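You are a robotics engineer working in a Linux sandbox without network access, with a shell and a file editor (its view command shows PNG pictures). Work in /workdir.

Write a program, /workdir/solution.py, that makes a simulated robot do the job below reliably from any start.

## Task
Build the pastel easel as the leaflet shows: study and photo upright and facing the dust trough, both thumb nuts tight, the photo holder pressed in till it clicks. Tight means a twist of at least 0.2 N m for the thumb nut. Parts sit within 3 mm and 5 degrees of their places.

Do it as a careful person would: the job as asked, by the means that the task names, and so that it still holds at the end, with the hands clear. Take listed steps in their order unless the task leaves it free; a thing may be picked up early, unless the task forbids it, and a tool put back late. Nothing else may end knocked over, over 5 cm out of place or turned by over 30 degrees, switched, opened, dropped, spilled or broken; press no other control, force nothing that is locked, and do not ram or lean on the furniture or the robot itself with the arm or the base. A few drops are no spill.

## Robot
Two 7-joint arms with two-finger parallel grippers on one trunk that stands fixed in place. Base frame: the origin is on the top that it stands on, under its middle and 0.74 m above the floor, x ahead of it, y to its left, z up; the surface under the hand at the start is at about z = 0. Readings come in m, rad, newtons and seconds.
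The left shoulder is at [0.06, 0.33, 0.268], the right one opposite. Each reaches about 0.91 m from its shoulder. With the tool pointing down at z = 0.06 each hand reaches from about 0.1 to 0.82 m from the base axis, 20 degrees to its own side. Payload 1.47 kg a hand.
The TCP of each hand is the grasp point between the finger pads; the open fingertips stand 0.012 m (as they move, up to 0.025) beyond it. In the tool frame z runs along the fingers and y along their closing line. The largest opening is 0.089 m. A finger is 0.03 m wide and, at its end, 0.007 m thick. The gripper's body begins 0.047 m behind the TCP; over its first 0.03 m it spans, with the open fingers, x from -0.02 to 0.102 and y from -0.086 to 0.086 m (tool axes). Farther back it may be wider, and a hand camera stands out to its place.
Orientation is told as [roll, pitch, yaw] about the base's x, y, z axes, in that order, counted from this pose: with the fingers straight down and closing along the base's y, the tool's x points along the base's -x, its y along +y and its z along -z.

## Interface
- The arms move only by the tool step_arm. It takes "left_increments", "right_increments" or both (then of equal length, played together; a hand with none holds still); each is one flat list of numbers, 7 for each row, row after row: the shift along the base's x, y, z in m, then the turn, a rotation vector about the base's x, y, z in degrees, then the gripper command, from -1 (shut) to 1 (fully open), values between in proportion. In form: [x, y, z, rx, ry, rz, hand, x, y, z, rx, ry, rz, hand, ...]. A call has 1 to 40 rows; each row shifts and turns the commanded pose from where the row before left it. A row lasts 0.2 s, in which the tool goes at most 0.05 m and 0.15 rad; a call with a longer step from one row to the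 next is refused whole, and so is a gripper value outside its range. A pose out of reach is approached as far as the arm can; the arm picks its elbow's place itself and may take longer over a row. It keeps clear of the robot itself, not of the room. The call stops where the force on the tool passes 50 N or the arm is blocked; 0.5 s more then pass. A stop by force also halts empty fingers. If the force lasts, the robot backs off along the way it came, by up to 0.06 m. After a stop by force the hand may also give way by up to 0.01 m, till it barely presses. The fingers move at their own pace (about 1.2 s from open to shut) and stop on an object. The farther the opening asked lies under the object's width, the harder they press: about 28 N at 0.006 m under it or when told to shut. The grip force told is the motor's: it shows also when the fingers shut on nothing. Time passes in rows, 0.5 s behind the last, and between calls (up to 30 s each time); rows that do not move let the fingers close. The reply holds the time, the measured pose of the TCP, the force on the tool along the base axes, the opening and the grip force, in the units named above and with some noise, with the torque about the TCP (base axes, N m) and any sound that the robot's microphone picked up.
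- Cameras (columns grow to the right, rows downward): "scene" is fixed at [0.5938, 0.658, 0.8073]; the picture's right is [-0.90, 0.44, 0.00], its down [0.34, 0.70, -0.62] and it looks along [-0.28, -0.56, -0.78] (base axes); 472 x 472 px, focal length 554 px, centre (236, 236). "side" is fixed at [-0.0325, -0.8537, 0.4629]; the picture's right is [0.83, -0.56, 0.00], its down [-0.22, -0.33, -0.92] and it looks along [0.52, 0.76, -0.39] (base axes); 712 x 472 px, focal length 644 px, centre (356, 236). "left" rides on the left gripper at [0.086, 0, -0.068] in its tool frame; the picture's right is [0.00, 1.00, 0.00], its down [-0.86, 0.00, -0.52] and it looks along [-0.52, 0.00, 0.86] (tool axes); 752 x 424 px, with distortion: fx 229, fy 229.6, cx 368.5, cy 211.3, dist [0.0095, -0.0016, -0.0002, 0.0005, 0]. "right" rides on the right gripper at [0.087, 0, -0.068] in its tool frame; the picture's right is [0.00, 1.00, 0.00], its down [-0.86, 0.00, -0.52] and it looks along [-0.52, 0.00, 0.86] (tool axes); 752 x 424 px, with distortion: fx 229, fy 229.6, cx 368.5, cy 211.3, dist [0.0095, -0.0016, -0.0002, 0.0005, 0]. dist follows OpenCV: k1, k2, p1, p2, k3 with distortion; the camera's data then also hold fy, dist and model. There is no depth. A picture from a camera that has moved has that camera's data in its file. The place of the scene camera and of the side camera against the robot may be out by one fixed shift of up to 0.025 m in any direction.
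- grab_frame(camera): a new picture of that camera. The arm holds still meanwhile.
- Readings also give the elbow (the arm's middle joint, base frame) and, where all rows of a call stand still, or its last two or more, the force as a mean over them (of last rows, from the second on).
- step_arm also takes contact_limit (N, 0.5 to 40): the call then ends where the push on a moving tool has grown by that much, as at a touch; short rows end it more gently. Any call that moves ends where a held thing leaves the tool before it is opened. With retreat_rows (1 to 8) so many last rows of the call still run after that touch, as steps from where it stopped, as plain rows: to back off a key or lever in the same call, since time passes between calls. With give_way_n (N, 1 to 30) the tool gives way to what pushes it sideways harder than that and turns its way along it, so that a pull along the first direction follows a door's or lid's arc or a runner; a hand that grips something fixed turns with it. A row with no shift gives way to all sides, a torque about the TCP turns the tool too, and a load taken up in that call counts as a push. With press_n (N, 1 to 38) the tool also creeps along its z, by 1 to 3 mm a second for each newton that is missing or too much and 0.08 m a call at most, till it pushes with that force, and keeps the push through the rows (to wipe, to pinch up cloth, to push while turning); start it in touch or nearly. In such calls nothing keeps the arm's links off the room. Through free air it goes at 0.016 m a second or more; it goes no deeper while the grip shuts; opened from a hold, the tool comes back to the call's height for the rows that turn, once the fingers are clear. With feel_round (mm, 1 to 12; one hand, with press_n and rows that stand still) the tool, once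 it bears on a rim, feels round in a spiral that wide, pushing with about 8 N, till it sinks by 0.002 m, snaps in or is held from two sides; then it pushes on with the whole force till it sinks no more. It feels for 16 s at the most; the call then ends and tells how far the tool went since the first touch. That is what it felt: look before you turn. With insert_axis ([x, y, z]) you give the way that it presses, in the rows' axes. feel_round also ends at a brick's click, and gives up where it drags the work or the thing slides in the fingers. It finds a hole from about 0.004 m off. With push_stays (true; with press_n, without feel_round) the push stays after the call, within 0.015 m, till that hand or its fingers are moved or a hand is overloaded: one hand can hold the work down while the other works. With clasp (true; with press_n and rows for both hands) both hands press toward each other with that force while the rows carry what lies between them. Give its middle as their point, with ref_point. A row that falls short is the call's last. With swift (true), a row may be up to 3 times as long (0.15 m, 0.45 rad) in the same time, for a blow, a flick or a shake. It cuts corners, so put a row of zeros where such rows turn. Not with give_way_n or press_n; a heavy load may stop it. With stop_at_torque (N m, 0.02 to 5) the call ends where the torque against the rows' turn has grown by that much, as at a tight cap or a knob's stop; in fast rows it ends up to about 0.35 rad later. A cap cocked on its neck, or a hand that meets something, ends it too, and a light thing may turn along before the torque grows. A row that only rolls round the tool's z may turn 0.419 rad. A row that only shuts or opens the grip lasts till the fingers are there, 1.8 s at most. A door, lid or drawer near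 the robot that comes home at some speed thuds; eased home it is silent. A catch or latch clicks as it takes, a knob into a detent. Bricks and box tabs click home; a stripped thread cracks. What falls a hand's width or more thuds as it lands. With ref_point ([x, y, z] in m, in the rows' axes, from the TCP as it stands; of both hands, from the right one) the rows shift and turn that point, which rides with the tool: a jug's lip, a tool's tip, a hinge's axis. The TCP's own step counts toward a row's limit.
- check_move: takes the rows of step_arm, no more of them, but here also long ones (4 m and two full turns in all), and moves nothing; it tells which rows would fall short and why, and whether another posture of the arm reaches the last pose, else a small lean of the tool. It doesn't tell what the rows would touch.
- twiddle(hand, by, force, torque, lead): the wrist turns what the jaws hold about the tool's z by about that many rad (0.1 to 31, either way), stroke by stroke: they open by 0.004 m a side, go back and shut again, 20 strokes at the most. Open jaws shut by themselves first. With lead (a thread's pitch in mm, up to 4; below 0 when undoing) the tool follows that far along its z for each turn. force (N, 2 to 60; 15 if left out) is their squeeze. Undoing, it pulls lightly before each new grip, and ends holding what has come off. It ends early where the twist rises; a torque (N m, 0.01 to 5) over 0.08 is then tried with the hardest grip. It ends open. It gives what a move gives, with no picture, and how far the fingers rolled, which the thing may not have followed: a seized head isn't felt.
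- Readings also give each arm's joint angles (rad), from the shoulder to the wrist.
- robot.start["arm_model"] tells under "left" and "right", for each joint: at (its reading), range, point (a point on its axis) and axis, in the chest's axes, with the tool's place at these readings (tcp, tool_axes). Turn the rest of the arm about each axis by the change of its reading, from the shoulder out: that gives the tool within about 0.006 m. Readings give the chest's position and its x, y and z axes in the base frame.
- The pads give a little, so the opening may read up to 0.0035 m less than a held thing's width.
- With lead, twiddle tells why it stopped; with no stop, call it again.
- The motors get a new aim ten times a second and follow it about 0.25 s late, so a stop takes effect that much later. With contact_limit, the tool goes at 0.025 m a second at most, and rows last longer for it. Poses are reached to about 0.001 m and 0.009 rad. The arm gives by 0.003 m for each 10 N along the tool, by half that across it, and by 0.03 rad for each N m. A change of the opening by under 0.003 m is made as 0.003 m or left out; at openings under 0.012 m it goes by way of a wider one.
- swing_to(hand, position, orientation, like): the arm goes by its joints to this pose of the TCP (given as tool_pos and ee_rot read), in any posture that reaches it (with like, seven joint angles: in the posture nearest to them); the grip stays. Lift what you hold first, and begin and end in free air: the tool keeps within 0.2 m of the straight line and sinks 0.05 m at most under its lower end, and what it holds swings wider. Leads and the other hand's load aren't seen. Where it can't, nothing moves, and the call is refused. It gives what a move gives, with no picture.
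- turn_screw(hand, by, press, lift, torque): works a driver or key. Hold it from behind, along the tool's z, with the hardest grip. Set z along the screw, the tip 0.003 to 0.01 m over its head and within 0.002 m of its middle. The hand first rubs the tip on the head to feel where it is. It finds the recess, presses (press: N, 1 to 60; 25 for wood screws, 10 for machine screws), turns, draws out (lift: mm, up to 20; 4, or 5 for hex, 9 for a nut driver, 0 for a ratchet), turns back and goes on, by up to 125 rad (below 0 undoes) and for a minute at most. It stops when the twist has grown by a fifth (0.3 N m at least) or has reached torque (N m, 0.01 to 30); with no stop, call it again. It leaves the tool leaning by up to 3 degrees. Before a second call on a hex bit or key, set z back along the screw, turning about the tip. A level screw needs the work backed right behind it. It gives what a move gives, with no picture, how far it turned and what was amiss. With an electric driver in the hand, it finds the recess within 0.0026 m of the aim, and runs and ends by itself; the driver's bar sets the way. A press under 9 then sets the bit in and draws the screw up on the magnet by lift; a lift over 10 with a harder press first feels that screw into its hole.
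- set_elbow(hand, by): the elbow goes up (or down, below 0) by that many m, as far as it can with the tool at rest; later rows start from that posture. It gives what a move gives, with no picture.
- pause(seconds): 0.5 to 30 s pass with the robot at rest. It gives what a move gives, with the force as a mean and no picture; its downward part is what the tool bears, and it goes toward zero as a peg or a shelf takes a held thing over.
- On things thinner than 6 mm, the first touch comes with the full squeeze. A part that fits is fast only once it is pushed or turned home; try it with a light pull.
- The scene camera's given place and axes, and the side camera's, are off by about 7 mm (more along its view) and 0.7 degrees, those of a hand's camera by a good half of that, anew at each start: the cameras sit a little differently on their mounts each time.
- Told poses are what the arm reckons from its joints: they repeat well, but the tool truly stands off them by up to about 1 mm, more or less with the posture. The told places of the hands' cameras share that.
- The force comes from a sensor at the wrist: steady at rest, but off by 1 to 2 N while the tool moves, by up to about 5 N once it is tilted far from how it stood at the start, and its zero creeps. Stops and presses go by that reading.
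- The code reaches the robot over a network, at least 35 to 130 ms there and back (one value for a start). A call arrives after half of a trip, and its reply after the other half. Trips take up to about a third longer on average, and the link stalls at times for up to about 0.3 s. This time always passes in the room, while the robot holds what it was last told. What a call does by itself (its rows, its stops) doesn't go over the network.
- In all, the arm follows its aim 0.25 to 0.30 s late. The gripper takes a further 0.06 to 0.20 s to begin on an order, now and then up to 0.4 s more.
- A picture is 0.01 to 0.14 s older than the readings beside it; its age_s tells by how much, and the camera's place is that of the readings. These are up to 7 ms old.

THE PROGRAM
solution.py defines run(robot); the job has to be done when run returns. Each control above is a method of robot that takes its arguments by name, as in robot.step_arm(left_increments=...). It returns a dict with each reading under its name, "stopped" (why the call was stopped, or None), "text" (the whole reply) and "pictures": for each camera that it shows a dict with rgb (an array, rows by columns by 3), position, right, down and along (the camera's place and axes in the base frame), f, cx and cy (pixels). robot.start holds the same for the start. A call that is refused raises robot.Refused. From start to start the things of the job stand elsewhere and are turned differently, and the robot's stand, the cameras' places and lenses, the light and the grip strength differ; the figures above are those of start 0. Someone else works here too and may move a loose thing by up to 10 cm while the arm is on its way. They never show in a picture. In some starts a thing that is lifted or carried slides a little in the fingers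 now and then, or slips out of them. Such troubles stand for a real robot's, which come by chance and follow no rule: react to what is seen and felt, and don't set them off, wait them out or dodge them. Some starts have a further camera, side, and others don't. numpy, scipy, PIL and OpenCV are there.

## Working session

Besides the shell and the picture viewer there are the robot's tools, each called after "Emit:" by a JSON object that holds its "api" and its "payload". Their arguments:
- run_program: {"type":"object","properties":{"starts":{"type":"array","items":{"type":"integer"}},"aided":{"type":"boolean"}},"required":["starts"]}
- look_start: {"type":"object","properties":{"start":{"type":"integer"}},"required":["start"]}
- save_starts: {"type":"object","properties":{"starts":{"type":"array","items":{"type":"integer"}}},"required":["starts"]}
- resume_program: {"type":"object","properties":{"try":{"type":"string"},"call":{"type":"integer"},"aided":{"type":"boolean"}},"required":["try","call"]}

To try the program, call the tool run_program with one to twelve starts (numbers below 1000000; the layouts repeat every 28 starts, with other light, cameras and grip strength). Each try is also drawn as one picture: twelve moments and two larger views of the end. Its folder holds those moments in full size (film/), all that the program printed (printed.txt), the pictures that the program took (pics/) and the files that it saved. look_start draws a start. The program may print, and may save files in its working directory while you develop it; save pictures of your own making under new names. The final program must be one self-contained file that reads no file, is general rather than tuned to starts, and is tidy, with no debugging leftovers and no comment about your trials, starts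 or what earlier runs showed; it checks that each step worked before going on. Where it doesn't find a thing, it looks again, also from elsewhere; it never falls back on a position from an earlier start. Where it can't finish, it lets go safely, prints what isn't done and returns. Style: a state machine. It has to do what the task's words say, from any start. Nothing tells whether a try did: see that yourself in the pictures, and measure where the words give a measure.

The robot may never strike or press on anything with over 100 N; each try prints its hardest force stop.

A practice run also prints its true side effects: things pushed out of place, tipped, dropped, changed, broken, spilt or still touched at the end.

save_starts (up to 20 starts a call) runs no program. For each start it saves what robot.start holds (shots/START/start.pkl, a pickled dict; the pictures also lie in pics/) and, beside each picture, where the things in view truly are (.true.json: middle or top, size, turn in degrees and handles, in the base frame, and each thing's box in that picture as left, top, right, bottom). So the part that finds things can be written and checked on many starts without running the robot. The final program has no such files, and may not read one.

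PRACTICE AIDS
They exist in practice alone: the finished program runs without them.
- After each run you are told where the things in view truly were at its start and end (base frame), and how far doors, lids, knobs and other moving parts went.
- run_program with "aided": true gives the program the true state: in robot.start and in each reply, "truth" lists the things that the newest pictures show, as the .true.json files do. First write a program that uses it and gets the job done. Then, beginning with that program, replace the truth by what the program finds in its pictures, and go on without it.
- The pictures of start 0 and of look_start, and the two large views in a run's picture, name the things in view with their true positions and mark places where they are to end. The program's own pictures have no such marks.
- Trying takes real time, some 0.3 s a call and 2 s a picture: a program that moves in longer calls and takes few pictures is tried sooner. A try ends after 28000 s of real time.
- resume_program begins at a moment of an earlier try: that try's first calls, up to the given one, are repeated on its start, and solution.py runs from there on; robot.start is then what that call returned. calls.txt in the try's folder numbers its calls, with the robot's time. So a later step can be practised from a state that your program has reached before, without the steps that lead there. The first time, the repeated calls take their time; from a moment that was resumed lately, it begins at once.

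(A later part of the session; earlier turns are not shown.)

```bash
cd /workdir && wc -l src/*.py dev.py && cat src/h_job.py
```

```text
  226 src/a_geom.py
   68 src/b_parts.py
  237 src/c_fit.py
  166 src/d_find.py
  222 src/e_arm.py
  172 src/f_scene.py
  147 src/g_steps.py
  506 src/h_job.py
  119 dev.py
 1863 total


# ---------------------------------------------------------------- the job

AWKWARD = 5.5
MOST_SETBACKS = 8
GIVE = 0.3 * MM
FEELS = [[(0.0, 0.0)] + [(r * math.sin(a), r * math.cos(a)) for a in (np.arange(6) + start) * math.pi / 3]
         for r, start in ((1.3, 0), (2.4, 0.5), (2.8, 0))]
SURVEY = ((0.33, 0.0, 90), (0.33, 0.17, 90), (0.33, 0.36, 90), (0.52, 0.47, 180), (0.52, 0.28, 180), (0.52, 0.09, 180),
          (0.33, 0.1, 240), (0.33, 0.28, 250), (0.33, 0.47, 250))


def raised(where, height):
    return shift(z=height) @ where


def straight(a, b, step=0.025):
    count = 1 + int(apart(a, b)[0] / step)
    return [between(a, b, k / count) for k in range(count + 1)]


def way_in(step, grip, seat):
    """The tool's poses from free air down into a seat."""
    place = seat @ grip.slant @ grip.tool
    hover = raised(place, step.depth * MM + HOVER)
    return straight(hover @ shift(z=-grip.back), hover)[:-1] + straight(hover, place)


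@dataclasses.dataclass
class Plan:
    arm: Arm
    grip: Grip
    seat: int
    cost: float = math.inf

    @property
    def key(self):
        return self.arm.side, id(self.grip), self.seat


class Job:
    """The state machine: each state is a method that returns the next state, or raises a setback."""

    def __init__(self, robot):
        self.rig = Rig(robot)
        self.scene = Scene(self.rig)
        self.where = self.scene.where
        self.steps, self.built = list(STEPS), []
        self.active = self.choice = None
        self.banned, self.setbacks, self.squarings = set(), 0, 0

    def run(self, state=State.SURVEY):
        while state is not State.END:
            self.enter(state)
            try:
                state = getattr(self, state.name.lower())()
            except (Setback, self.rig.robot.Refused) as setback:
                self.note('SETBACK', state.name, setback)
                self.setbacks += 1
                if isinstance(setback, NoWay) and self.choice:
                    self.banned.add(self.choice.key)
                state = {State.FINISH: State.END}.get(state, State.RECOVER if self.setbacks <= MOST_SETBACKS else State.FINISH)

    @property
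    def step(self):
        return self.steps[0]

    @property
    def arm(self):
        return self.choice.arm

    @property
    def seat(self):
        return self.step.seats(self.where)[self.choice.seat]

    # ---- getting about

    def travel(self, arm, *goals):
        """Takes a hand over everything to the handiest of some poses, if need be by way of an easy posture.
        The other arm is parked first."""
        if self.active not in (None, arm):
            self.park(self.active)
        self.active = arm
        if not self.reach(arm, goals):
            self.note('UNWIND')
            self.reach(arm, [hand_pose((0.36, 0.33 * arm.sign, 0.34), arm.sign * yaw * DEG) for yaw in (180, 120, 240)])
            arm.raise_elbow()
            if not self.reach(arm, goals):
                raise NoWay('there is no way to the pose')

    def reach(self, arm, goals):
        skyline = self.scene.skyline()
        searches = [routes(arm, arm.aim, arm.joints, goal, skyline, arm.load) for goal in goals]
        for batch in itertools.zip_longest(*searches):
            for way, _ in sorted(filter(None, batch), key=lambda r: len(r[0]) + 5 * arm.chain.cramp(r[1])):
                if arm.can_follow(way):
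                    arm.go(*way, still=2)
                    return True
        return False

    def send_either(self, goals):
        """Takes the hand at work to one of some poses or, if it can't get there, the other hand."""
        arm = self.active or self.rig.left
        try:
            self.travel(arm, *goals)
        except NoWay:
            self.travel(self.rig.other(arm), *goals)
        return self.active

    def park(self, arm):
        self.travel(arm, *(hand_pose((0.3, 0.74 * arm.sign, 0.36), arm.sign * yaw * DEG) for yaw in (200, 290)))
        arm.raise_elbow()
        self.active = None

    def aloft(self, tool):
        """A pose of the open hand, raised as far as it takes to stand over everything."""
        return raised(tool, max(0, clear_heights([tool], self.scene.skyline())[0] - tool[2, 3]))

    def lower(self, line, height, pace, limit):
        """Lowers the tool to a height over a pose, or till it touches; returns the height reached."""
        stopped = self.active.move(raised(line, height), pace=pace, contact_limit=limit, still=0)
        self.miss('touch' if stopped else 'free')
        return self.active.pose[2, 3] - line[2, 3]

    # ---- planning

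    def plan(self):
        """Chooses how to take the next part; one that lies badly is first set down where there is room."""
        self.choice = None
        if self.active:
            self.active.raise_elbow()
        choice = self.best_plan(self.step, self.where[self.step.part])
        if choice.cost > AWKWARD and self.step.depth and (self.step.push_fit or choice.cost == math.inf):
            aside = self.step_aside()
            detour = self.best_plan(aside, self.where[aside.part])
            if detour.cost + 3 < choice.cost:
                self.steps.insert(0, aside)
                choice = detour
        if choice.cost == math.inf:
            self.banned.clear()
            raise Setback(f'there is no way to hold the {self.step.part}')
        self.note('plan', self.step.part, round(choice.cost, 2), choice.arm.side, [g is choice.grip for g in self.step.grips].index(True), choice.seat)
        self.choice = choice
        return State.APPROACH

    def best_plan(self, step, where, good=0.0):
        """The hand, the grip and the seat with the most room round them, for a part that lies at where."""
        scene, name = self.scene, step.part
        twins = [w for other, w in self.where.items() if other != name and SHAPES[other] is SHAPES[name]]
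        seats = [(k, seat) for k, seat in enumerate(step.seats(self.where))
                 if all(apart(seat, twin)[0] > 0.02 for twin in twins)]
        options, known = [], {}
        for grip in step.grips:
            hand, pick = hand_shape(round(grip.opening / MM)), where @ grip.tool
            cost = grip.cost + scene.crowding(hand, straight(raised(pick, 0.2), pick), [name]) if pick[2, 2] < -0.4 else math.inf
            for k, seat in seats if cost < math.inf else ():
                way = way_in(step, grip, seat)
                key = (np.round(way[-1], 3) + 0.0).tobytes()
                if key not in known:
                    known[key] = scene.crowding(hand, way, [name])
                options += [(cost + known[key] + 20 * max(0, 0.02 - arm.sign * pick[1, 3]), Plan(arm, grip, k), way)
                            for arm in self.rig.arms]
        best, skyline, fetches = Plan(None, None, 0), scene.skyline(), {}
        for cost, option, way in sorted(options, key=lambda option: option[0]):
            if cost < best.cost - 0.3 and best.cost > good and option.key not in self.banned:
                arm, pick = option.arm, where @ option.grip.tool
                if option.key[:2] not in fetches:
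                    fetches[option.key[:2]] = next(routes(arm, arm.aim, arm.joints, pick, skyline), None)
                option.cost = cost + self.strain(arm, fetches[option.key[:2]], way, skyline, Load(name, inv(option.grip.tool)))
                best = min(best, option, key=lambda plan: plan.cost)
        return best

    def strain(self, arm, fetch, way, skyline, load):
        """A cost for the postures of an arm that fetches a part and takes it along a way in."""
        carry = fetch and next(routes(arm, fetch[0][-1], fetch[1], way[0], skyline, load), None)
        enter = carry and arm.chain.follow(carry[1], way)
        if not enter:
            return math.inf
        return (len(fetch[0]) + len(carry[0])) / 200 + sum(
            arm.chain.cramp(joints) + self.scene.forearm_crowding(arm.chain.forearm(joints))
            for joints in (fetch[1], carry[1], enter[-1]))

    def step_aside(self):
        """A step that sets the next part down on a free patch of the table, lying so that it is easy to take."""
        where, shape = self.where[self.step.part], SHAPES[self.step.part]
        middle = apply(where, shape.middle)
        lying = shift(-middle[0], -middle[1], -apply(where, shape.coarse)[:, 2].min()) @ where
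        spots = []
        for x, y in itertools.islice(self.scene.free_patches(shape.radius, middle), 3):
            turned = (shift(x, y) @ turn(Z, yaw * DEG) @ lying for yaw in (0, 180, 90, 270, 45, 225, 135, 315))
            spots += itertools.islice((spot for spot in turned if self.best_plan(self.step, spot, 3).cost < 3), 2)
        return Step(self.step.part, lambda _: spots, table_grips(shape, where), 0, State.SET_DOWN)

    def feasible(self, pick):
        """Asks the robot whether it can take the part and bring it to its seat."""
        arm, grip = self.arm, self.choice.grip
        way, down = way_in(self.step, grip, self.seat), arm.chain.follow(arm.joints, [pick])
        carries = routes(arm, pick, down[0], way[0], self.scene.skyline(), Load(self.step.part, inv(grip.tool))) if down else ()
        return any(arm.can_follow([pick] + carry + way) for carry, _ in carries)

    # ---- looking

    def sweep(self):
        """Pictures of the whole table, from both hands."""
        views = []
        for arm in self.rig.arms:
            arm.grip = 1.0
            arm.go(raised(arm.aim, max(0, 0.33 - arm.aim[2, 3])), still=0)
        self.active = self.active or self.rig.right
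        for arm in self.rig.arms:
            for x, y, yaw in SURVEY:
                with contextlib.suppress(NoWay):
                    self.travel(arm, self.aloft(hand_pose((x, arm.sign * y, 0.33), arm.sign * yaw * DEG)))
                    views.append(arm.look())
        self.show('survey', [], views)
        return views

    def calibrate(self, arm):
        """Finds how the hand's camera sits, from three looks at the base."""
        base, views = self.where['base'], []
        for angle in (60, 180, 300):
            self.travel(arm, hand_pose((*base[:2, 3], 0.235), arm.chain.polar(base)[0] + arm.sign * angle * DEG))
            views.append(arm.look())
        body = loose(BASE, base, (8, 8, 0.3, 0.05, 0.05, 2))
        fit([body], views, self.scene.bodies(['base']), (14, 14, 12, 10, 8, 6, 5, 4, 3, 2, 2, 2), calibrate=True)
        self.show('cal', [body], views)
        self.where['base'] = body.pose

    def refine(self, bodies, views, others=(), reaches=(5, 4, 3, 3, 2, 2)):
        """Fits named bodies to pictures, and believes the result."""
        fit(list(bodies.values()), views, self.scene.bodies(bodies) + list(others), reaches)
        self.show(' '.join(bodies), list(bodies.values()), views)
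        self.where.update((name, body.pose) for name, body in bodies.items())
        return bodies

    def easel(self, play):
        """The base and the parts on it as bodies that move as one, each with so much of its play."""
        whole = Freedom((2, 2, 1, 0.15, 0.15, 1), self.where['base'])
        bodies = {'base': Body(BASE, self.where['base'], whole)}
        for name in self.built:
            where = self.where[name]
            spread = (0.4, 0.4, 0.2, 0.6, 0.6, 2) if name in POSTS else (1, 1, 0.5, 0.5, 0.5, 0.7)
            bodies[name] = Body(SHAPES[name], where, Freedom(np.array(spread) * play, where), whole)
        return bodies

    def slide(self, views):
        """How the part has slid down and turned between the fingers, if the pictures show clearly that it has.
        After setbacks it is believed more readily and less readily in turn."""
        load, down = self.arm.load, -views[-1].tool[2, :3]
        shape, tip = SHAPES[load.name], fingertip(load.width)
        pads = shift(z=tip / 2) @ turn(Y, math.atan2(down[0], down[2]))
        deep = min(45, (tip - apply(load.taken, shape.coarse)[:, 2].min()) / MM)
        amounts, moves = slides(pads, np.arange(-2.4, 2.5, 0.8), np.arange(-1.6, deep, 0.8), np.arange(-20, 20.1, 0.5))
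        scores = np.mean([scan(Body(shape, load.taken, held=True), view, moves @ load.taken) for view in views], 0)
        scores -= 0.004 * amounts[:, 0] ** 2 + 0.002 * np.abs(amounts[:, 2])
        gain = scores.max() - scores[(np.abs(amounts[:, 1:]) < (1.7, 1.1)).all(1)].max()
        margin = 0.08 * (1 + self.squarings) if self.step.flat else (0.06, 0.0, 0.2)[self.setbacks % 3]
        self.note('   slide', amounts[scores.argmax()], f'gain {gain:.2f} of {scores.max():.2f}', 'SLID' * int(gain > margin))
        return moves[scores.argmax()] if gain > margin else None

    def held(self, view, slide=None):
        """The part in the hand, fitted to a picture."""
        load = self.arm.load
        spread, slide = ((0.8, 0.3, 0.4, 0.2, 0.25, 0.2), np.eye(4)) if slide is None else ((1, 0.3, 2, 0.2, 1, 0.2), slide)
        part = Body(SHAPES[load.name], slide @ load.taken, Freedom(spread, shift(z=fingertip(load.width) / 2)), held=True)
        fit([part], [view], reaches=(3, 3, 2, 2))
        self.show(load.name, [part], [view])
        return part

    # ---- taking a part

    def approach(self):
        """Looks at the part from two sides, the second time from right over the grip."""
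        arm, name = self.arm, self.step.part
        shape, pick = SHAPES[name], self.where[name] @ self.choice.grip.tool
        out = (apply(self.where[name], shape.middle) - arm.chain.shoulder)[:2]
        x, y = arm.chain.shoulder[:2] + unit(out) * max(norm(out), 0.22)
        yaw = arm.chain.polar(pick)[3]
        arm.grip = 1.0
        self.travel(arm, *(self.aloft(hand_pose((x, y, pick[2, 3] + 0.09), yaw + s * 90 * DEG)) for s in (-1, 1)))
        views = [arm.look()]
        self.travel(arm, self.aloft(raised(pick, 0.05)))
        views.append(arm.look())
        body = loose(shape, self.where[name], (3, 3, 0.5, 1.5, 1.5, 3))
        self.refine({name: body}, views, reaches=(7, 5, 4, 3, 2, 2))
        return State.GRASP if body.support > 0.3 else State.SEARCH

    def grasp(self):
        arm, grip, name = self.arm, self.choice.grip, self.step.part
        pick = self.where[name] @ grip.tool
        if not self.feasible(pick):
            self.note('BANNED')
            self.banned.add(self.choice.key)
            return State.PLAN
        arm.set_gap(grip.opening)
        arm.go(raised(pick, arm.aim[2, 3] - pick[2, 3]), still=0)
        arm.go(pick, pace=0.005, contact_limit=6)
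        self.clamp()
        arm.go(raised(arm.aim, 0.03), pace=0.005, contact_limit=12)
        return State.AIM if self.step.depth else State.SET_DOWN

    def clamp(self):
        """Shuts the fingers on the part, which turns it square to them."""
        arm, grip, name = self.arm, self.choice.grip, self.step.part
        arm.set_gap(0)
        self.note('shut', arm.gap, arm.force, arm.read('grip_force'))
        if not max(grip.width - 3.5 * MM, 0.4 * grip.width) < arm.gap < grip.width + 2 * MM:
            raise Setback(f'the {name} is not between the fingers')
        seen, ideal = inv(arm.pose) @ self.where.pop(name), inv(grip.tool)
        middle = apply(inv(seen), Z * fingertip(grip.width) / 2)
        slip = apply(seen, middle) - apply(ideal, middle)
        taken = shift(slip[0], 0, slip[2]) @ ideal
        arm.load = Load(name, taken, arm.gap, taken)

    def let_go(self, where):
        self.arm.set_gap(self.choice.grip.opening)
        self.arm.load = None
        self.where[self.step.part] = where

    def set_down(self):
        """Puts the part on the table."""
        arm = self.arm
        line = self.seat @ inv(arm.load.where)
        self.travel(arm, raised(line, HOVER))
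        self.lower(line, -5 * MM, 3 * MM, 3)
        self.let_go(self.seat)
        arm.go(raised(arm.aim, 0.06), pace=0.02, still=0)
        self.steps.pop(0)
        self.banned.clear()
        return State.PLAN

    def square(self):
        """Stands a part that has slid on the front of the base, and grips it anew as it stands there."""
        arm, grip, name = self.arm, self.choice.grip, self.step.part
        self.squarings += 1
        spot = pose(self.seat[:3, :3], (self.where['base'] @ at(0, FORK_Y, BASE_TOP))[:3, 3])
        self.travel(arm, raised(spot @ grip.tool, HOVER))
        self.lower(spot @ grip.tool, -2 * MM, 3 * MM, 5)
        for _ in range(2):
            self.let_go(spot)
            arm.go(spot @ grip.tool, pace=0.005, contact_limit=6)
            self.clamp()
            amounts, moves = slides(np.eye(4), np.arange(-25, 25, 0.3), 0, 0)
            taken, view = arm.load.taken, arm.look()
            best = (scan(Body(SHAPES[name], taken, held=True), view, moves @ taken) - 0.003 * np.abs(amounts[:, 0])).argmax()
            arm.load.where = arm.load.taken = moves[best] @ taken
            self.note('   squared', amounts[best])
            self.show(name, [Body(SHAPES[name], arm.load.taken, Freedom((1,) * 6), held=True)], [view])
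            spot = arm.pose @ arm.load.taken
            if abs(amounts[best, 0]) < 2:
                break
        arm.go(raised(arm.aim, 0.03), pace=0.005, contact_limit=12)
        return State.AIM

    # ---- putting it in

    def aim(self):
        """Brings the part over its seat, and measures the one against the other."""
        arm, step, grip = self.arm, self.step, self.choice.grip
        self.travel(arm, way_in(step, grip, self.seat)[0])
        views = []
        for height, options in ((HOVER, dict(pace=0.02)), (0.008, dict(pace=0.005, contact_limit=3))):
            arm.go(raised(self.seat @ grip.slant, step.depth * MM + height) @ inv(arm.load.where), still=2, **options)
            views.append(arm.look())
            slide = self.slide(views)
            if slide is not None and step.flat:
                return State.SQUARE
            part = self.held(views[-1], slide)
            arm.load.where = part.pose
            self.refine(self.easel(0.25), views[-1:], [part])
        return State.INSERT

    def feel_in(self):
        """Feels for the way into the seat; returns the tool's pose for the part seated along it, and the height over that."""
        arm, step, seat = self.arm, self.step, self.seat
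        depth, limit = step.depth * MM, step.push_fit or 2
        entered = depth - (3 * MM if step.push_fit else min(4.5 * MM, 0.6 * depth))
        for dx, dy in FEELS[self.setbacks % len(FEELS)]:
            line = seat @ at(dx, dy, 0) @ self.choice.grip.slant @ inv(arm.load.where)
            arm.go(raised(line, depth + 3 * MM), pace=0.01, still=2)
            free = arm.force
            self.miss(f'aim {dx:.1f} {dy:.1f}')
            height = self.lower(line, entered - 2 * MM - limit * GIVE, MM, limit)
            if height > entered:
                arm.go(raised(line, depth + 3 * MM), pace=0.005, still=0)
            if step.flat and self.slide([arm.look()]) is not None:
                break
            if height < entered:
                return line, height, free
        raise Setback(f'the {step.part} does not go in')

    def insert(self):
        """Lowers the part to its seat, yielding to what pushes it sideways."""
        arm = self.arm
        self.rig.clicked = False
        line, height, free = self.feel_in()
        if self.step.push_fit:
            arm.move(raised(line, height), still=0)
            return self.step.then
        jams = 0
        while jams < 5:
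            goal = max(height - 0.04, 8 * MM) if height > 10 * MM else -4 * MM
            height = self.lower(line, goal, *((4 * MM, 5) if goal > 0 else (MM, 3)))
            if height < (6.5 if jams > 1 else 2.5) * MM:
                return self.step.then
            if height > goal + 1.5 * MM:
                jams += 1
                push = unit((arm.force - free) * [1, 1, 0]) * 0.8 * MM
                height += 3 * MM
            else:
                arm.move(still=2)
                push = np.clip((arm.force - free) * [1, 1, 0] / 6.7, -1, 1) * MM
            self.note('    push', push / MM)
            line = shift(*push) @ line
            arm.go(raised(line, height), still=0)
        raise Setback(f'the {self.step.part} jams')

    def release(self):
        """Leaves the part in its seat."""
        seat = self.seat
        self.let_go(seat)
        self.built.append(self.step.part)
        self.arm.go(raised(self.arm.aim, 0.01), way_in(self.step, self.choice.grip, seat)[0], pace=0.02, still=0)
        return State.CHECK

    def settle(self):
        """Draws the slanting trough against the front of its recess, so that it falls in flat."""
        arm = self.arm
        arm.go(raised(arm.aim, 1.5 * MM))
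        arm.move(shift(*self.where['base'][:3, 1] * -5 * MM) @ arm.aim, pace=MM, contact_limit=2, still=0)
        self.miss('settled')
        return State.RELEASE

    def tighten(self):
        """Runs the nut down its stud till the twist reaches the torque."""
        arm, name = self.arm, self.step.part
        centre = apply(arm.pose @ arm.load.where, NUT.middle)
        self.let_go(raised(self.seat, -NUT_TRAVEL * MM))
        self.built.append(name)
        start = hand_pose(centre + Z * (fingertip(self.choice.grip.width) - 3.5 * MM), arm.chain.polar(arm.aim)[3])
        arm.go(start, pace=0.005)
        tight = False
        for _ in range(4):
            reply = self.rig.call('twiddle', hand=arm.side, by=31, force=15, torque=0.3, lead=1.0)
            arm.aim = arm.pose
            self.note('twiddle', [t for t in reply['text'].split('\n') if not t.startswith(('left_', 'right_', 'chest'))], arm.pose[:3, 3] - start[:3, 3])
            tight = 'torque asked for' in (reply['stopped'] or '')
            if tight or start[2, 3] - arm.pose[2, 3] > (NUT_TRAVEL + 2) * MM:
                break
        arm.grip = 2 * arm.gap / FULL_GAP - 1
        arm.go(raised(arm.aim, 0.04), pace=0.02, still=0)
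        self.note('TIGHT', tight)
        return State.CHECK

    def press(self):
        """Lets go of the holder, and pushes it home with the shut fingertips till it clicks."""
        self.release()
        top = self.where[self.step.part] @ shift(z=HOLDER.hi[2])
        arm = self.send_either([raised(top @ at(0, 0, 0, yaw) @ DOWN, fingertip(0) + 0.025) for yaw in (0, 180, 90, 270)])
        line = raised(arm.aim, -0.025)
        arm.set_gap(0)
        for limit in (20, 40, 40):
            self.lower(line, -5 * MM - limit * GIVE, MM, limit)
            arm.go(raised(line, 0.012), pace=0.005, still=0)
            if self.rig.clicked:
                break
        self.note('CLICKED', self.rig.clicked)
        return State.CHECK

    def check(self):
        """Looks at the easel from above, across its frame."""
        frame = self.where['base'] @ at(0, FRAME_Y, 320)
        for arm in self.rig.arms:
            arm.grip = 1.0
        arm = self.send_either([self.aloft(frame @ at(0, 0, 0, yaw) @ DOWN) for yaw in (90, 270)])
        body = self.refine(self.easel(1.0), [arm.look()])[self.step.part]
        rel = inv(self.seat) @ body.pose
        self.note('CHECK', self.step.part, round(body.support, 2), np.round(rel[:3, 3] / MM, 1), np.round(rotvec(rel) / DEG, 1))
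        self.steps.pop(0)
        self.banned, self.setbacks, self.squarings, self.choice = set(), 0, 0, None
        return State.PLAN if self.steps else State.FINISH

    # ---- setbacks, and the end

    def recover(self):
        """Gets clear of things, and takes the step up again: with the part if it is still held, else by looking for it."""
        arm = self.active
        if arm and arm.holds():
            arm.go(raised(arm.aim, max(0, way_in(self.step, self.choice.grip, self.seat)[0][2, 3] - arm.aim[2, 3])),
                   pace=0.005, contact_limit=15)
            return State.SQUARE if self.step.flat else State.AIM if self.step.depth else State.SET_DOWN
        if arm and arm.load:
            self.where[arm.load.name] = arm.pose @ arm.load.where
            arm.load = None
        if arm:
            arm.set_gap(max(arm.gap, self.choice.grip.opening if self.choice else FULL_GAP))
            arm.go(raised(arm.aim, 0.03), pace=0.005, still=0)
        if self.step.part in self.built:
            return State.CHECK
        return State.SEARCH

    def finish(self):
        if self.active:
            self.park(self.active)
        return State.END
```

```bash
cd /workdir && cat src/f_scene.py src/g_steps.py
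```

```text
# ---------------------------------------------------------------- what stands where

SHAPES = {'base': BASE, 'stand': STAND, 'rest': REST, 'post 1': POST, 'post 2': POST, 'ledge': LEDGE, 'study': STUDY,
          'rail': RAIL, 'nut 1': NUT, 'nut 2': NUT, 'holder': HOLDER, 'photo': PHOTO, 'trough': TROUGH,
          'fork 1': FORK, 'fork 2': FORK, 'stick': STICK}
IN_STAND = {'post 1': at(-75, 5, 6), 'post 2': at(-15, 5, 6, 180), 'study': at(0, 74, 6), 'photo': at(58, 26, 14),
            'nut 1': at(30, -65, 26), 'nut 2': at(80, -65, 26), 'fork 1': at(-75, -60, 10), 'fork 2': at(-25, -60, 10)}
BATTENS = ('stick', 'trough', 'rail', 'ledge')
UPRIGHT, ON_SIDE, ON_END, UPSIDE_DOWN = np.eye(4), turn(X, 90 * DEG), turn(Y, 90 * DEG), turn(X, 180 * DEG)
ATTITUDES = {POST: [ON_SIDE @ at(0, 0, 0, yaw) for yaw in (0, 90, 180, 270)], FORK: [ON_SIDE, ON_END, UPRIGHT],
             HOLDER: [ON_SIDE, ON_END, UPRIGHT, UPSIDE_DOWN], NUT: [UPRIGHT, UPSIDE_DOWN], STUDY: [], PHOTO: []}
TRUNK = Shape([block((-120, 52), 104, (0, 110)), block((-120, 25), 70, (110, 800))], seen=False)
COLUMN = Shape([block(128, 76, (0, 20)), block(76, 128, (0, 20)), block(104, 104, (0, 330))], seen=False)
FOREARM_RADIUS = 0.055
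HOVER = 0.045
CELL, CORNER, CELLS = 0.01, np.array([-0.3, -1.0]), (130, 200)


def cells(points):
    """The cells of the table's grid that points lie over."""
    index = np.clip(((points[..., :2] - CORNER) / CELL).astype(int), 0, np.array(CELLS) - 1)
    return index[..., 0], index[..., 1]


def distance_between(a, where_a, b, where_b, most):
    """The distance between two shapes, or most where it is more than that."""
    b_in_a = inv(where_a) @ where_b
    if norm(apply(b_in_a, b.middle) - a.middle) > a.radius + b.radius + most:
        return most
    for shape, points in ((a, apply(b_in_a, b.wire)), (b, apply(inv(b_in_a), a.coarse))):
        points = points[((points > shape.lo - most) & (points < shape.hi + most)).all(1)]
        if len(points):
            most = min(most, shape.distance(points).min())
    return most


def tipped(shape, where, angle):
    """A lying shape's pose with one end raised."""
    middle = shift(*apply(where, shape.middle))
    length = where[:3, np.argmax(shape.hi - shape.lo)]
    return middle @ turn(np.cross(Z, length), angle) @ inv(middle) @ where


class Scene:
    """Where the kit's things are believed to be, and how high other things stand on the table."""

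    def __init__(self, rig):
        self.where = {}
        self.riders = {'base': [], 'stand': list(IN_STAND)}
        self.clutter, self.bare = np.zeros(CELLS), np.zeros(CELLS, bool)
        self.robot = [(TRUNK, np.eye(4))] + [(COLUMN, shift(*arm.chain.shoulder[:2])) for arm in rig.arms]

    def bodies(self, but=()):
        return [Body(SHAPES[name], where) for name, where in self.where.items() if name not in but]

    def take(self, name):
        """Takes a part out of the scene, and returns where it was."""
        for riders in self.riders.values():
            if name in riders:
                riders.remove(name)
        return self.where.pop(name, None)

    def assembly(self, name, place, spread, play):
        """The base or the stand at a place with the parts on it, as bodies that move as one,
        each with so much of its play."""
        whole = Freedom(spread, place)
        bodies = {name: Body(SHAPES[name], place, whole)}
        for rider in self.riders[name]:
            where = place @ (IN_STAND[rider] if name == 'stand' else inv(self.where[name]) @ self.where[rider])
            own = (0.4, 0.4, 0.2, 0.6, 0.6, 2) if SHAPES[rider] is POST else (1, 1, 0.5, 0.5, 0.5, 0.7)
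            bodies[rider] = Body(SHAPES[rider], where, Freedom(np.array(own) * play, where), whole)
        return bodies

    def find(self, name, views, guesses=(), **window):
        """Looks for a thing in pictures, and returns it as fitted bodies by name: the base and the stand with
        their parts. A part that has been handled may lie on any side, and on the table, the stand or the base."""
        shape, known = SHAPES[name], self.bodies([name, *self.riders.get(name, ())])
        attitudes = ATTITUDES.get(shape, [UPRIGHT])
        floors = [0.7 * REST_TOP] if name in BATTENS else [0]
        floors += [STAND_TOP + 2] * bool(guesses and name not in self.riders)
        lyings = [lying(shape, attitude, floor * MM) for attitude in attitudes for floor in floors]
        places = Chart(views, known, **window).candidates(shape, lyings, 2 + len(lyings) // 2) if lyings else []
        if name in self.riders:
            groups = [self.assembly(name, place @ at(0, 0, 0, yaw), (4, 4, 0.5, 0.1, 0.1, 2), 0.1)
                      for place in places for yaw in (0, 180)]
        else:
            pitches, spread = ((0, -5, 5), (3, 3, 5, 3, 3, 3)) if shape.radius > 0.04 else ((0,), (3, 3, 2, 2, 2, 4))
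            groups = [{name: loose(shape, tipped(shape, place, pitch * DEG), spread)} for place in places for pitch in pitches]
            groups += [{name: loose(shape, place, spread)} for place in guesses]
        return best_fit(groups, views, known)

    def map_clutter(self, views):
        ground = lattice([CORNER, CORNER + CELL * np.array(CELLS)], CELL, 0.0)
        self.clutter, self.bare = clutter_heights(views, self.bodies(), ground)

    def solids(self, but=()):
        return [(body.shape, body.prior) for body in self.bodies(but)] + self.robot

    def crowding(self, shape, poses, but=()):
        """A cost for how close a shape comes to other things at these poses; infinite where it touches."""
        gaps = [min(distance_between(shape, p, *solid, 0.02) for p in poses) for solid in self.solids(but)]
        points = np.concatenate([apply(p, shape.coarse) for p in poses])
        if min(*gaps, points[:, 2].min()) < 0.5 * MM:
            return math.inf
        cost = sum((1 - gap / 0.02) ** 2 for gap in gaps)
        for reach in (1, 3):
            cost += 2.0 * bool((points[:, 2] < maximum_filter(self.clutter, reach)[cells(points)]).any())
        return cost

    def forearm_crowding(self, balls):
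        gaps = [shape.distance(apply(inv(where), balls)).min() - FOREARM_RADIUS
                for shape, where in self.solids()[:-len(self.robot)]]
        if min(gaps, default=1) < 0:
            return math.inf
        over = (balls[:, 2] - maximum_filter(self.clutter, 9)[cells(balls)]).min() - FOREARM_RADIUS
        return sum(max(0, 1 - gap / 0.03) ** 2 for gap in gaps) + 3.0 * (over < 0.01)

    def skyline(self):
        """The height of the highest thing in and round each cell: without the robot, which keeps its
        hands clear of itself, and with it."""
        heights, layers = self.clutter.copy(), []
        for solids in (self.solids()[:-len(self.robot)], self.robot):
            for shape, where in solids:
                points = apply(where, shape.bulk)
                np.maximum.at(heights, cells(points), points[:, 2])
            layers.append(maximum_filter(heights, 5))
        return layers

    def free_patches(self, radius, near):
        """Places in easy reach that have bare table round them, those near a point first."""
        room = distance_transform_edt((self.skyline()[1] < 2 * MM) & cv2.medianBlur(np.uint8(self.bare), 5).astype(bool)) * CELL
        places = CORNER + (np.stack(np.indices(CELLS), -1) + 0.5) * CELL
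        merit = np.minimum(room - radius, 0.05) - 0.06 * np.linalg.norm(places - near[:2], axis=-1)
        reachable = ((places > (0.22, -0.55)) & (places < (0.5, 0.55))).all(-1)
        merit[(room < radius) | ~reachable] = -1
        while merit.max() > -1:
            patch = places[np.unravel_index(merit.argmax(), CELLS)]
            merit[np.linalg.norm(places - patch, axis=-1) < 0.15] = -1
            yield patch


@dataclasses.dataclass
class Load:
    """A part in the hand: its pose in the tool's frame, the opening that holds it, and the pose it was taken in."""
    name: str
    where: np.ndarray
    width: float = 0.0
    taken: np.ndarray = None


def clear_heights(poses, skyline, load=None):
    """For each pose of the tool: the height at which the open hand and its load, even if that has slid,
    pass over everything."""
    riders = [hand_shape(89).coarse] + ([apply(load.where, SHAPES[load.name].coarse)] if load else [])
    lacking = []
    for points, heights, margin in zip(riders, skyline, (0.02, HOVER)):
        swept = np.array([apply(p, points) for p in poses])
        lacking.append((np.maximum(heights[cells(swept)], BASE_TOP * MM) + margin - swept[..., 2]).max(1))
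    return np.array([p[2, 3] for p in poses]) + np.max(lacking, 0)


def routes(arm, start, joints, goal, skyline, load=None):
    """Ways from start to goal that pass over everything, each with the joint angles at its end."""
    for arc in arm.chain.arcs(start, goal):
        needed = maximum_filter(clear_heights(arc, skyline, load), 3)
        needed = np.minimum(np.maximum.accumulate(needed), np.maximum.accumulate(needed[::-1])[::-1])
        way = [shift(z=max(0, z - p[2, 3])) @ p for p, z in zip(arc, needed)] + [goal]
        postures = arm.chain.follow(joints, way) if needed.max() < 0.55 else None
        if postures:
            yield way, postures[-1]


# ---------------------------------------------------------------- the leaflet's steps

State = enum.Enum('State', 'SURVEY PLAN APPROACH SEARCH GRASP SET_DOWN AIM SQUARE INSERT TIGHTEN PRESS SETTLE RELEASE '
                           'CHECK RECOVER FINISH END')


@dataclasses.dataclass
class Grip:
    """A way to hold a part: the tool's pose in the part's frame, and the openings to hold and to come and go with."""
    tool: np.ndarray
    width: float
    opening: float
    cost: float = 0.0
    back: float = 0.0
    slant: np.ndarray = dataclasses.field(default_factory=lambda: np.eye(4))


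def pinch(tip, width, yaws, room=7, cost=0.0, leans=(0,)):
    """Grips from above with the fingertips at tip, or higher by what a lean takes; in mm and degrees."""
    return [Grip(at(*tip, yaw) @ at(0, 0, FINGER_HALF * abs(math.sin(lean * DEG))) @ turn(Y, lean * DEG) @ DOWN
                 @ shift(z=-fingertip(width * MM)), width * MM, (width + 2 * room) * MM, cost + abs(lean) / 15)
            for yaw in yaws for lean in leans]


def table_grips(shape, where):
    """Grips across a part as it lies, just to set it down elsewhere; the more they lean, the more the
    fingertips' lower corner comes under its middle."""
    grips, size = [], (shape.hi - shape.lo) / MM
    middle, floor = apply(where, shape.middle) / MM, apply(where, shape.coarse)[:, 2].min() / MM
    for (axis, width), side, lean, off in itertools.product(zip(where[:3, :3].T, size), (-90, 90), (0, -20, 20, -40, 40), (0, -8, 8)):
        if abs(axis[2]) < 0.5 and width < 70:
            yaw = math.atan2(axis[1], axis[0]) + side * DEG
            x = off + FINGER_HALF * np.sign(lean) * (1 - abs(lean) / 45 - math.cos(lean * DEG))
            tip = middle[0] + x * math.cos(yaw), middle[1] + x * math.sin(yaw), floor + 2.5
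            grips += pinch(tip, width, [yaw / DEG], 5, abs(off) / 16, [lean])
    return [dataclasses.replace(grip, tool=inv(where) @ grip.tool) for grip in grips]


def righting_grips(width, thickness, height, sides, yaws=(180,), cost=0.0):
    """Grips that lean half-way, to take a part that lies on its side and to set it in upright."""
    grips = []
    for side, lean, yaw in itertools.product(sides, (45, 60), yaws):
        out = max(0, FINGER_HALF * math.cos(lean * DEG) + 2 - thickness / 2)
        tip = at(0, 0, 0, side) @ at(0, out, height + (lean - 45) / 4, 90) @ turn(Y, lean * DEG)
        tool = tip @ at(0, 0, 0, yaw) @ DOWN @ shift(z=-fingertip(width * MM))
        grips.append(Grip(tool, width * MM, (width + 14) * MM, cost + (lean - 45) / 30, back=0.02))
    return grips


def trough_grips():
    """Grips on the trough's front wall; it is set down slanting, so that the hand leans away from the frame."""
    grips = []
    for side, x, lean in itertools.product((0, 180), (0, -25, 25), (11, 15)):
        for grip in pinch((x, -14.5, 9), 3, (0, 180), room=5, cost=abs(x) / 50 + (lean - 11) / 8):
            slant = at(0, -14, 0) @ turn(X, lean * DEG) @ at(0, 16, 0)
            grips.append(dataclasses.replace(grip, tool=at(0, 0, 0, side) @ grip.tool, back=0.19,
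                                             slant=at(0, 0, 0, side) @ slant @ at(0, 0, 0, side)))
    return grips


def bridge(where, kind, point):
    """The upright frame midway between a point (mm) of two like parts, facing as the base does."""
    a, b = (apply(where[f'{kind} {k}'], np.array(point) * MM) for k in (1, 2))
    along = (b - a) * np.sign((b - a) @ where['base'][:3, 0])
    return shift(*(a + b) / 2) @ turn(Z, math.atan2(along[1], along[0]))


def either_way(seat):
    return [seat, seat @ at(0, 0, 0, 180)]


def post_seats(where):
    return [where['base'] @ at(s * POST_X, FRAME_Y, POST_FOOT, 90 + 90 * s) for s in (-1, 1)]


def ledge_seats(where):
    return either_way(bridge(where, 'post', (9.5, 0, 169)) @ at(0, 0, BASE_TOP - POST_TOP))


def study_seats(where):
    return [bridge(where, 'post', (9.5, 0, 169)) @ at(0, 0, BASE_TOP + 28 - POST_TOP)]


def rail_seats(where):
    return either_way(bridge(where, 'post', (0, 0, 196)) @ at(0, 0, POST_TOP - STUD_TOP))


def nut_seats(where):
    return [level(where[post] @ at(0, 0, 196)) @ at(0, 0, RAIL_TOP + NUT_TRAVEL - STUD_TOP, yaw)
            for post in ('post 1', 'post 2') for yaw in range(0, 360, 45)]


def holder_seats(where):
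    return either_way(level(where['rail']) @ at(0, 0, 3))


def photo_seats(where):
    slot = level(where['holder'] @ at(0, 0, 18))
    return [max(either_way(slot), key=lambda seat: seat[:3, 0] @ where['base'][:3, 0])]


def trough_seats(where):
    return either_way(where['base'] @ at(0, TROUGH_Y, 25))


def fork_seats(where):
    return [seat for s in (-1, 1) for seat in either_way(where['base'] @ at(s * FORK_X, FORK_Y, 14))]


def stick_seats(where):
    return either_way(bridge(where, 'fork', (0, 0, 67)))


@dataclasses.dataclass
class Step:
    """One part to put in: its seats, its grips, how deep it goes in (mm), and what follows. A flat part can be
    stood on the base to be gripped anew; a push fit takes so many newtons to enter."""
    part: str
    seats: object
    grips: list
    depth: float
    then: State = State.RELEASE
    flat: bool = False
    push_fit: float = 0


POSTS, NUTS, FORKS = ('post 1', 'post 2'), ('nut 1', 'nut 2'), ('fork 1', 'fork 2')
LEANS = (0, -15, 15)
POST_GRIPS = (pinch((0, 0, 131), 28, (0, 180), leans=LEANS) + pinch((0, 0, 131), 26, (90, 270), 5, 1, LEANS)
              + righting_grips(26, 28, 105, (0, 180), cost=3) + righting_grips(28, 26, 105, (90, 270), cost=3))
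FORK_GRIPS = (pinch((0, 0, 34), 16, (90, 270), 6, leans=LEANS) + pinch((0, 0, 34), 26, (0, 180), 6, leans=LEANS)
              + righting_grips(16, 26, 48, (0, 180), cost=3) + righting_grips(26, 16, 48, (90, 270), cost=3))
STEPS = [
    *(Step(post, post_seats, POST_GRIPS, 20) for post in POSTS),
    Step('ledge', ledge_seats, pinch((24.5, 0, 7), 22, (0,), 6) + pinch((-24.5, 0, 7), 22, (180,), 6), 149, flat=True),
    Step('study', study_seats, pinch((-28, 0, 76), 5, (0,)) + pinch((28, 0, 76), 5, (180,)), 121, flat=True),
    Step('rail', rail_seats, pinch((-22, 0, 2.5), 28, (0,), 6) + pinch((22, 0, 2.5), 28, (180,), 6), 27, flat=True),
    *(Step(nut, nut_seats, pinch((0, 0, 3.5), 26, range(0, 360, 45), 5, leans=LEANS), 6, State.TIGHTEN) for nut in NUTS),
    Step('holder', holder_seats, righting_grips(32, 16, 22, (0, 180), (0, 180)) + pinch((0, 0, 14), 32, (90, 270), cost=1),
         11, State.PRESS, push_fit=14),
    Step('photo', photo_seats, pinch((0, 0, 28), 2, (0, 180)), 15, flat=True),
    Step('trough', trough_seats, trough_grips(), 5, State.SETTLE, flat=True),
    *(Step(fork, fork_seats, FORK_GRIPS, 16) for fork in FORKS),
    Step('stick', stick_seats, pinch((0, 0, -8), 12, (0, 180)) + pinch((0, 0, -3.5), 12, (0, 180), cost=2), 11),
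]
```

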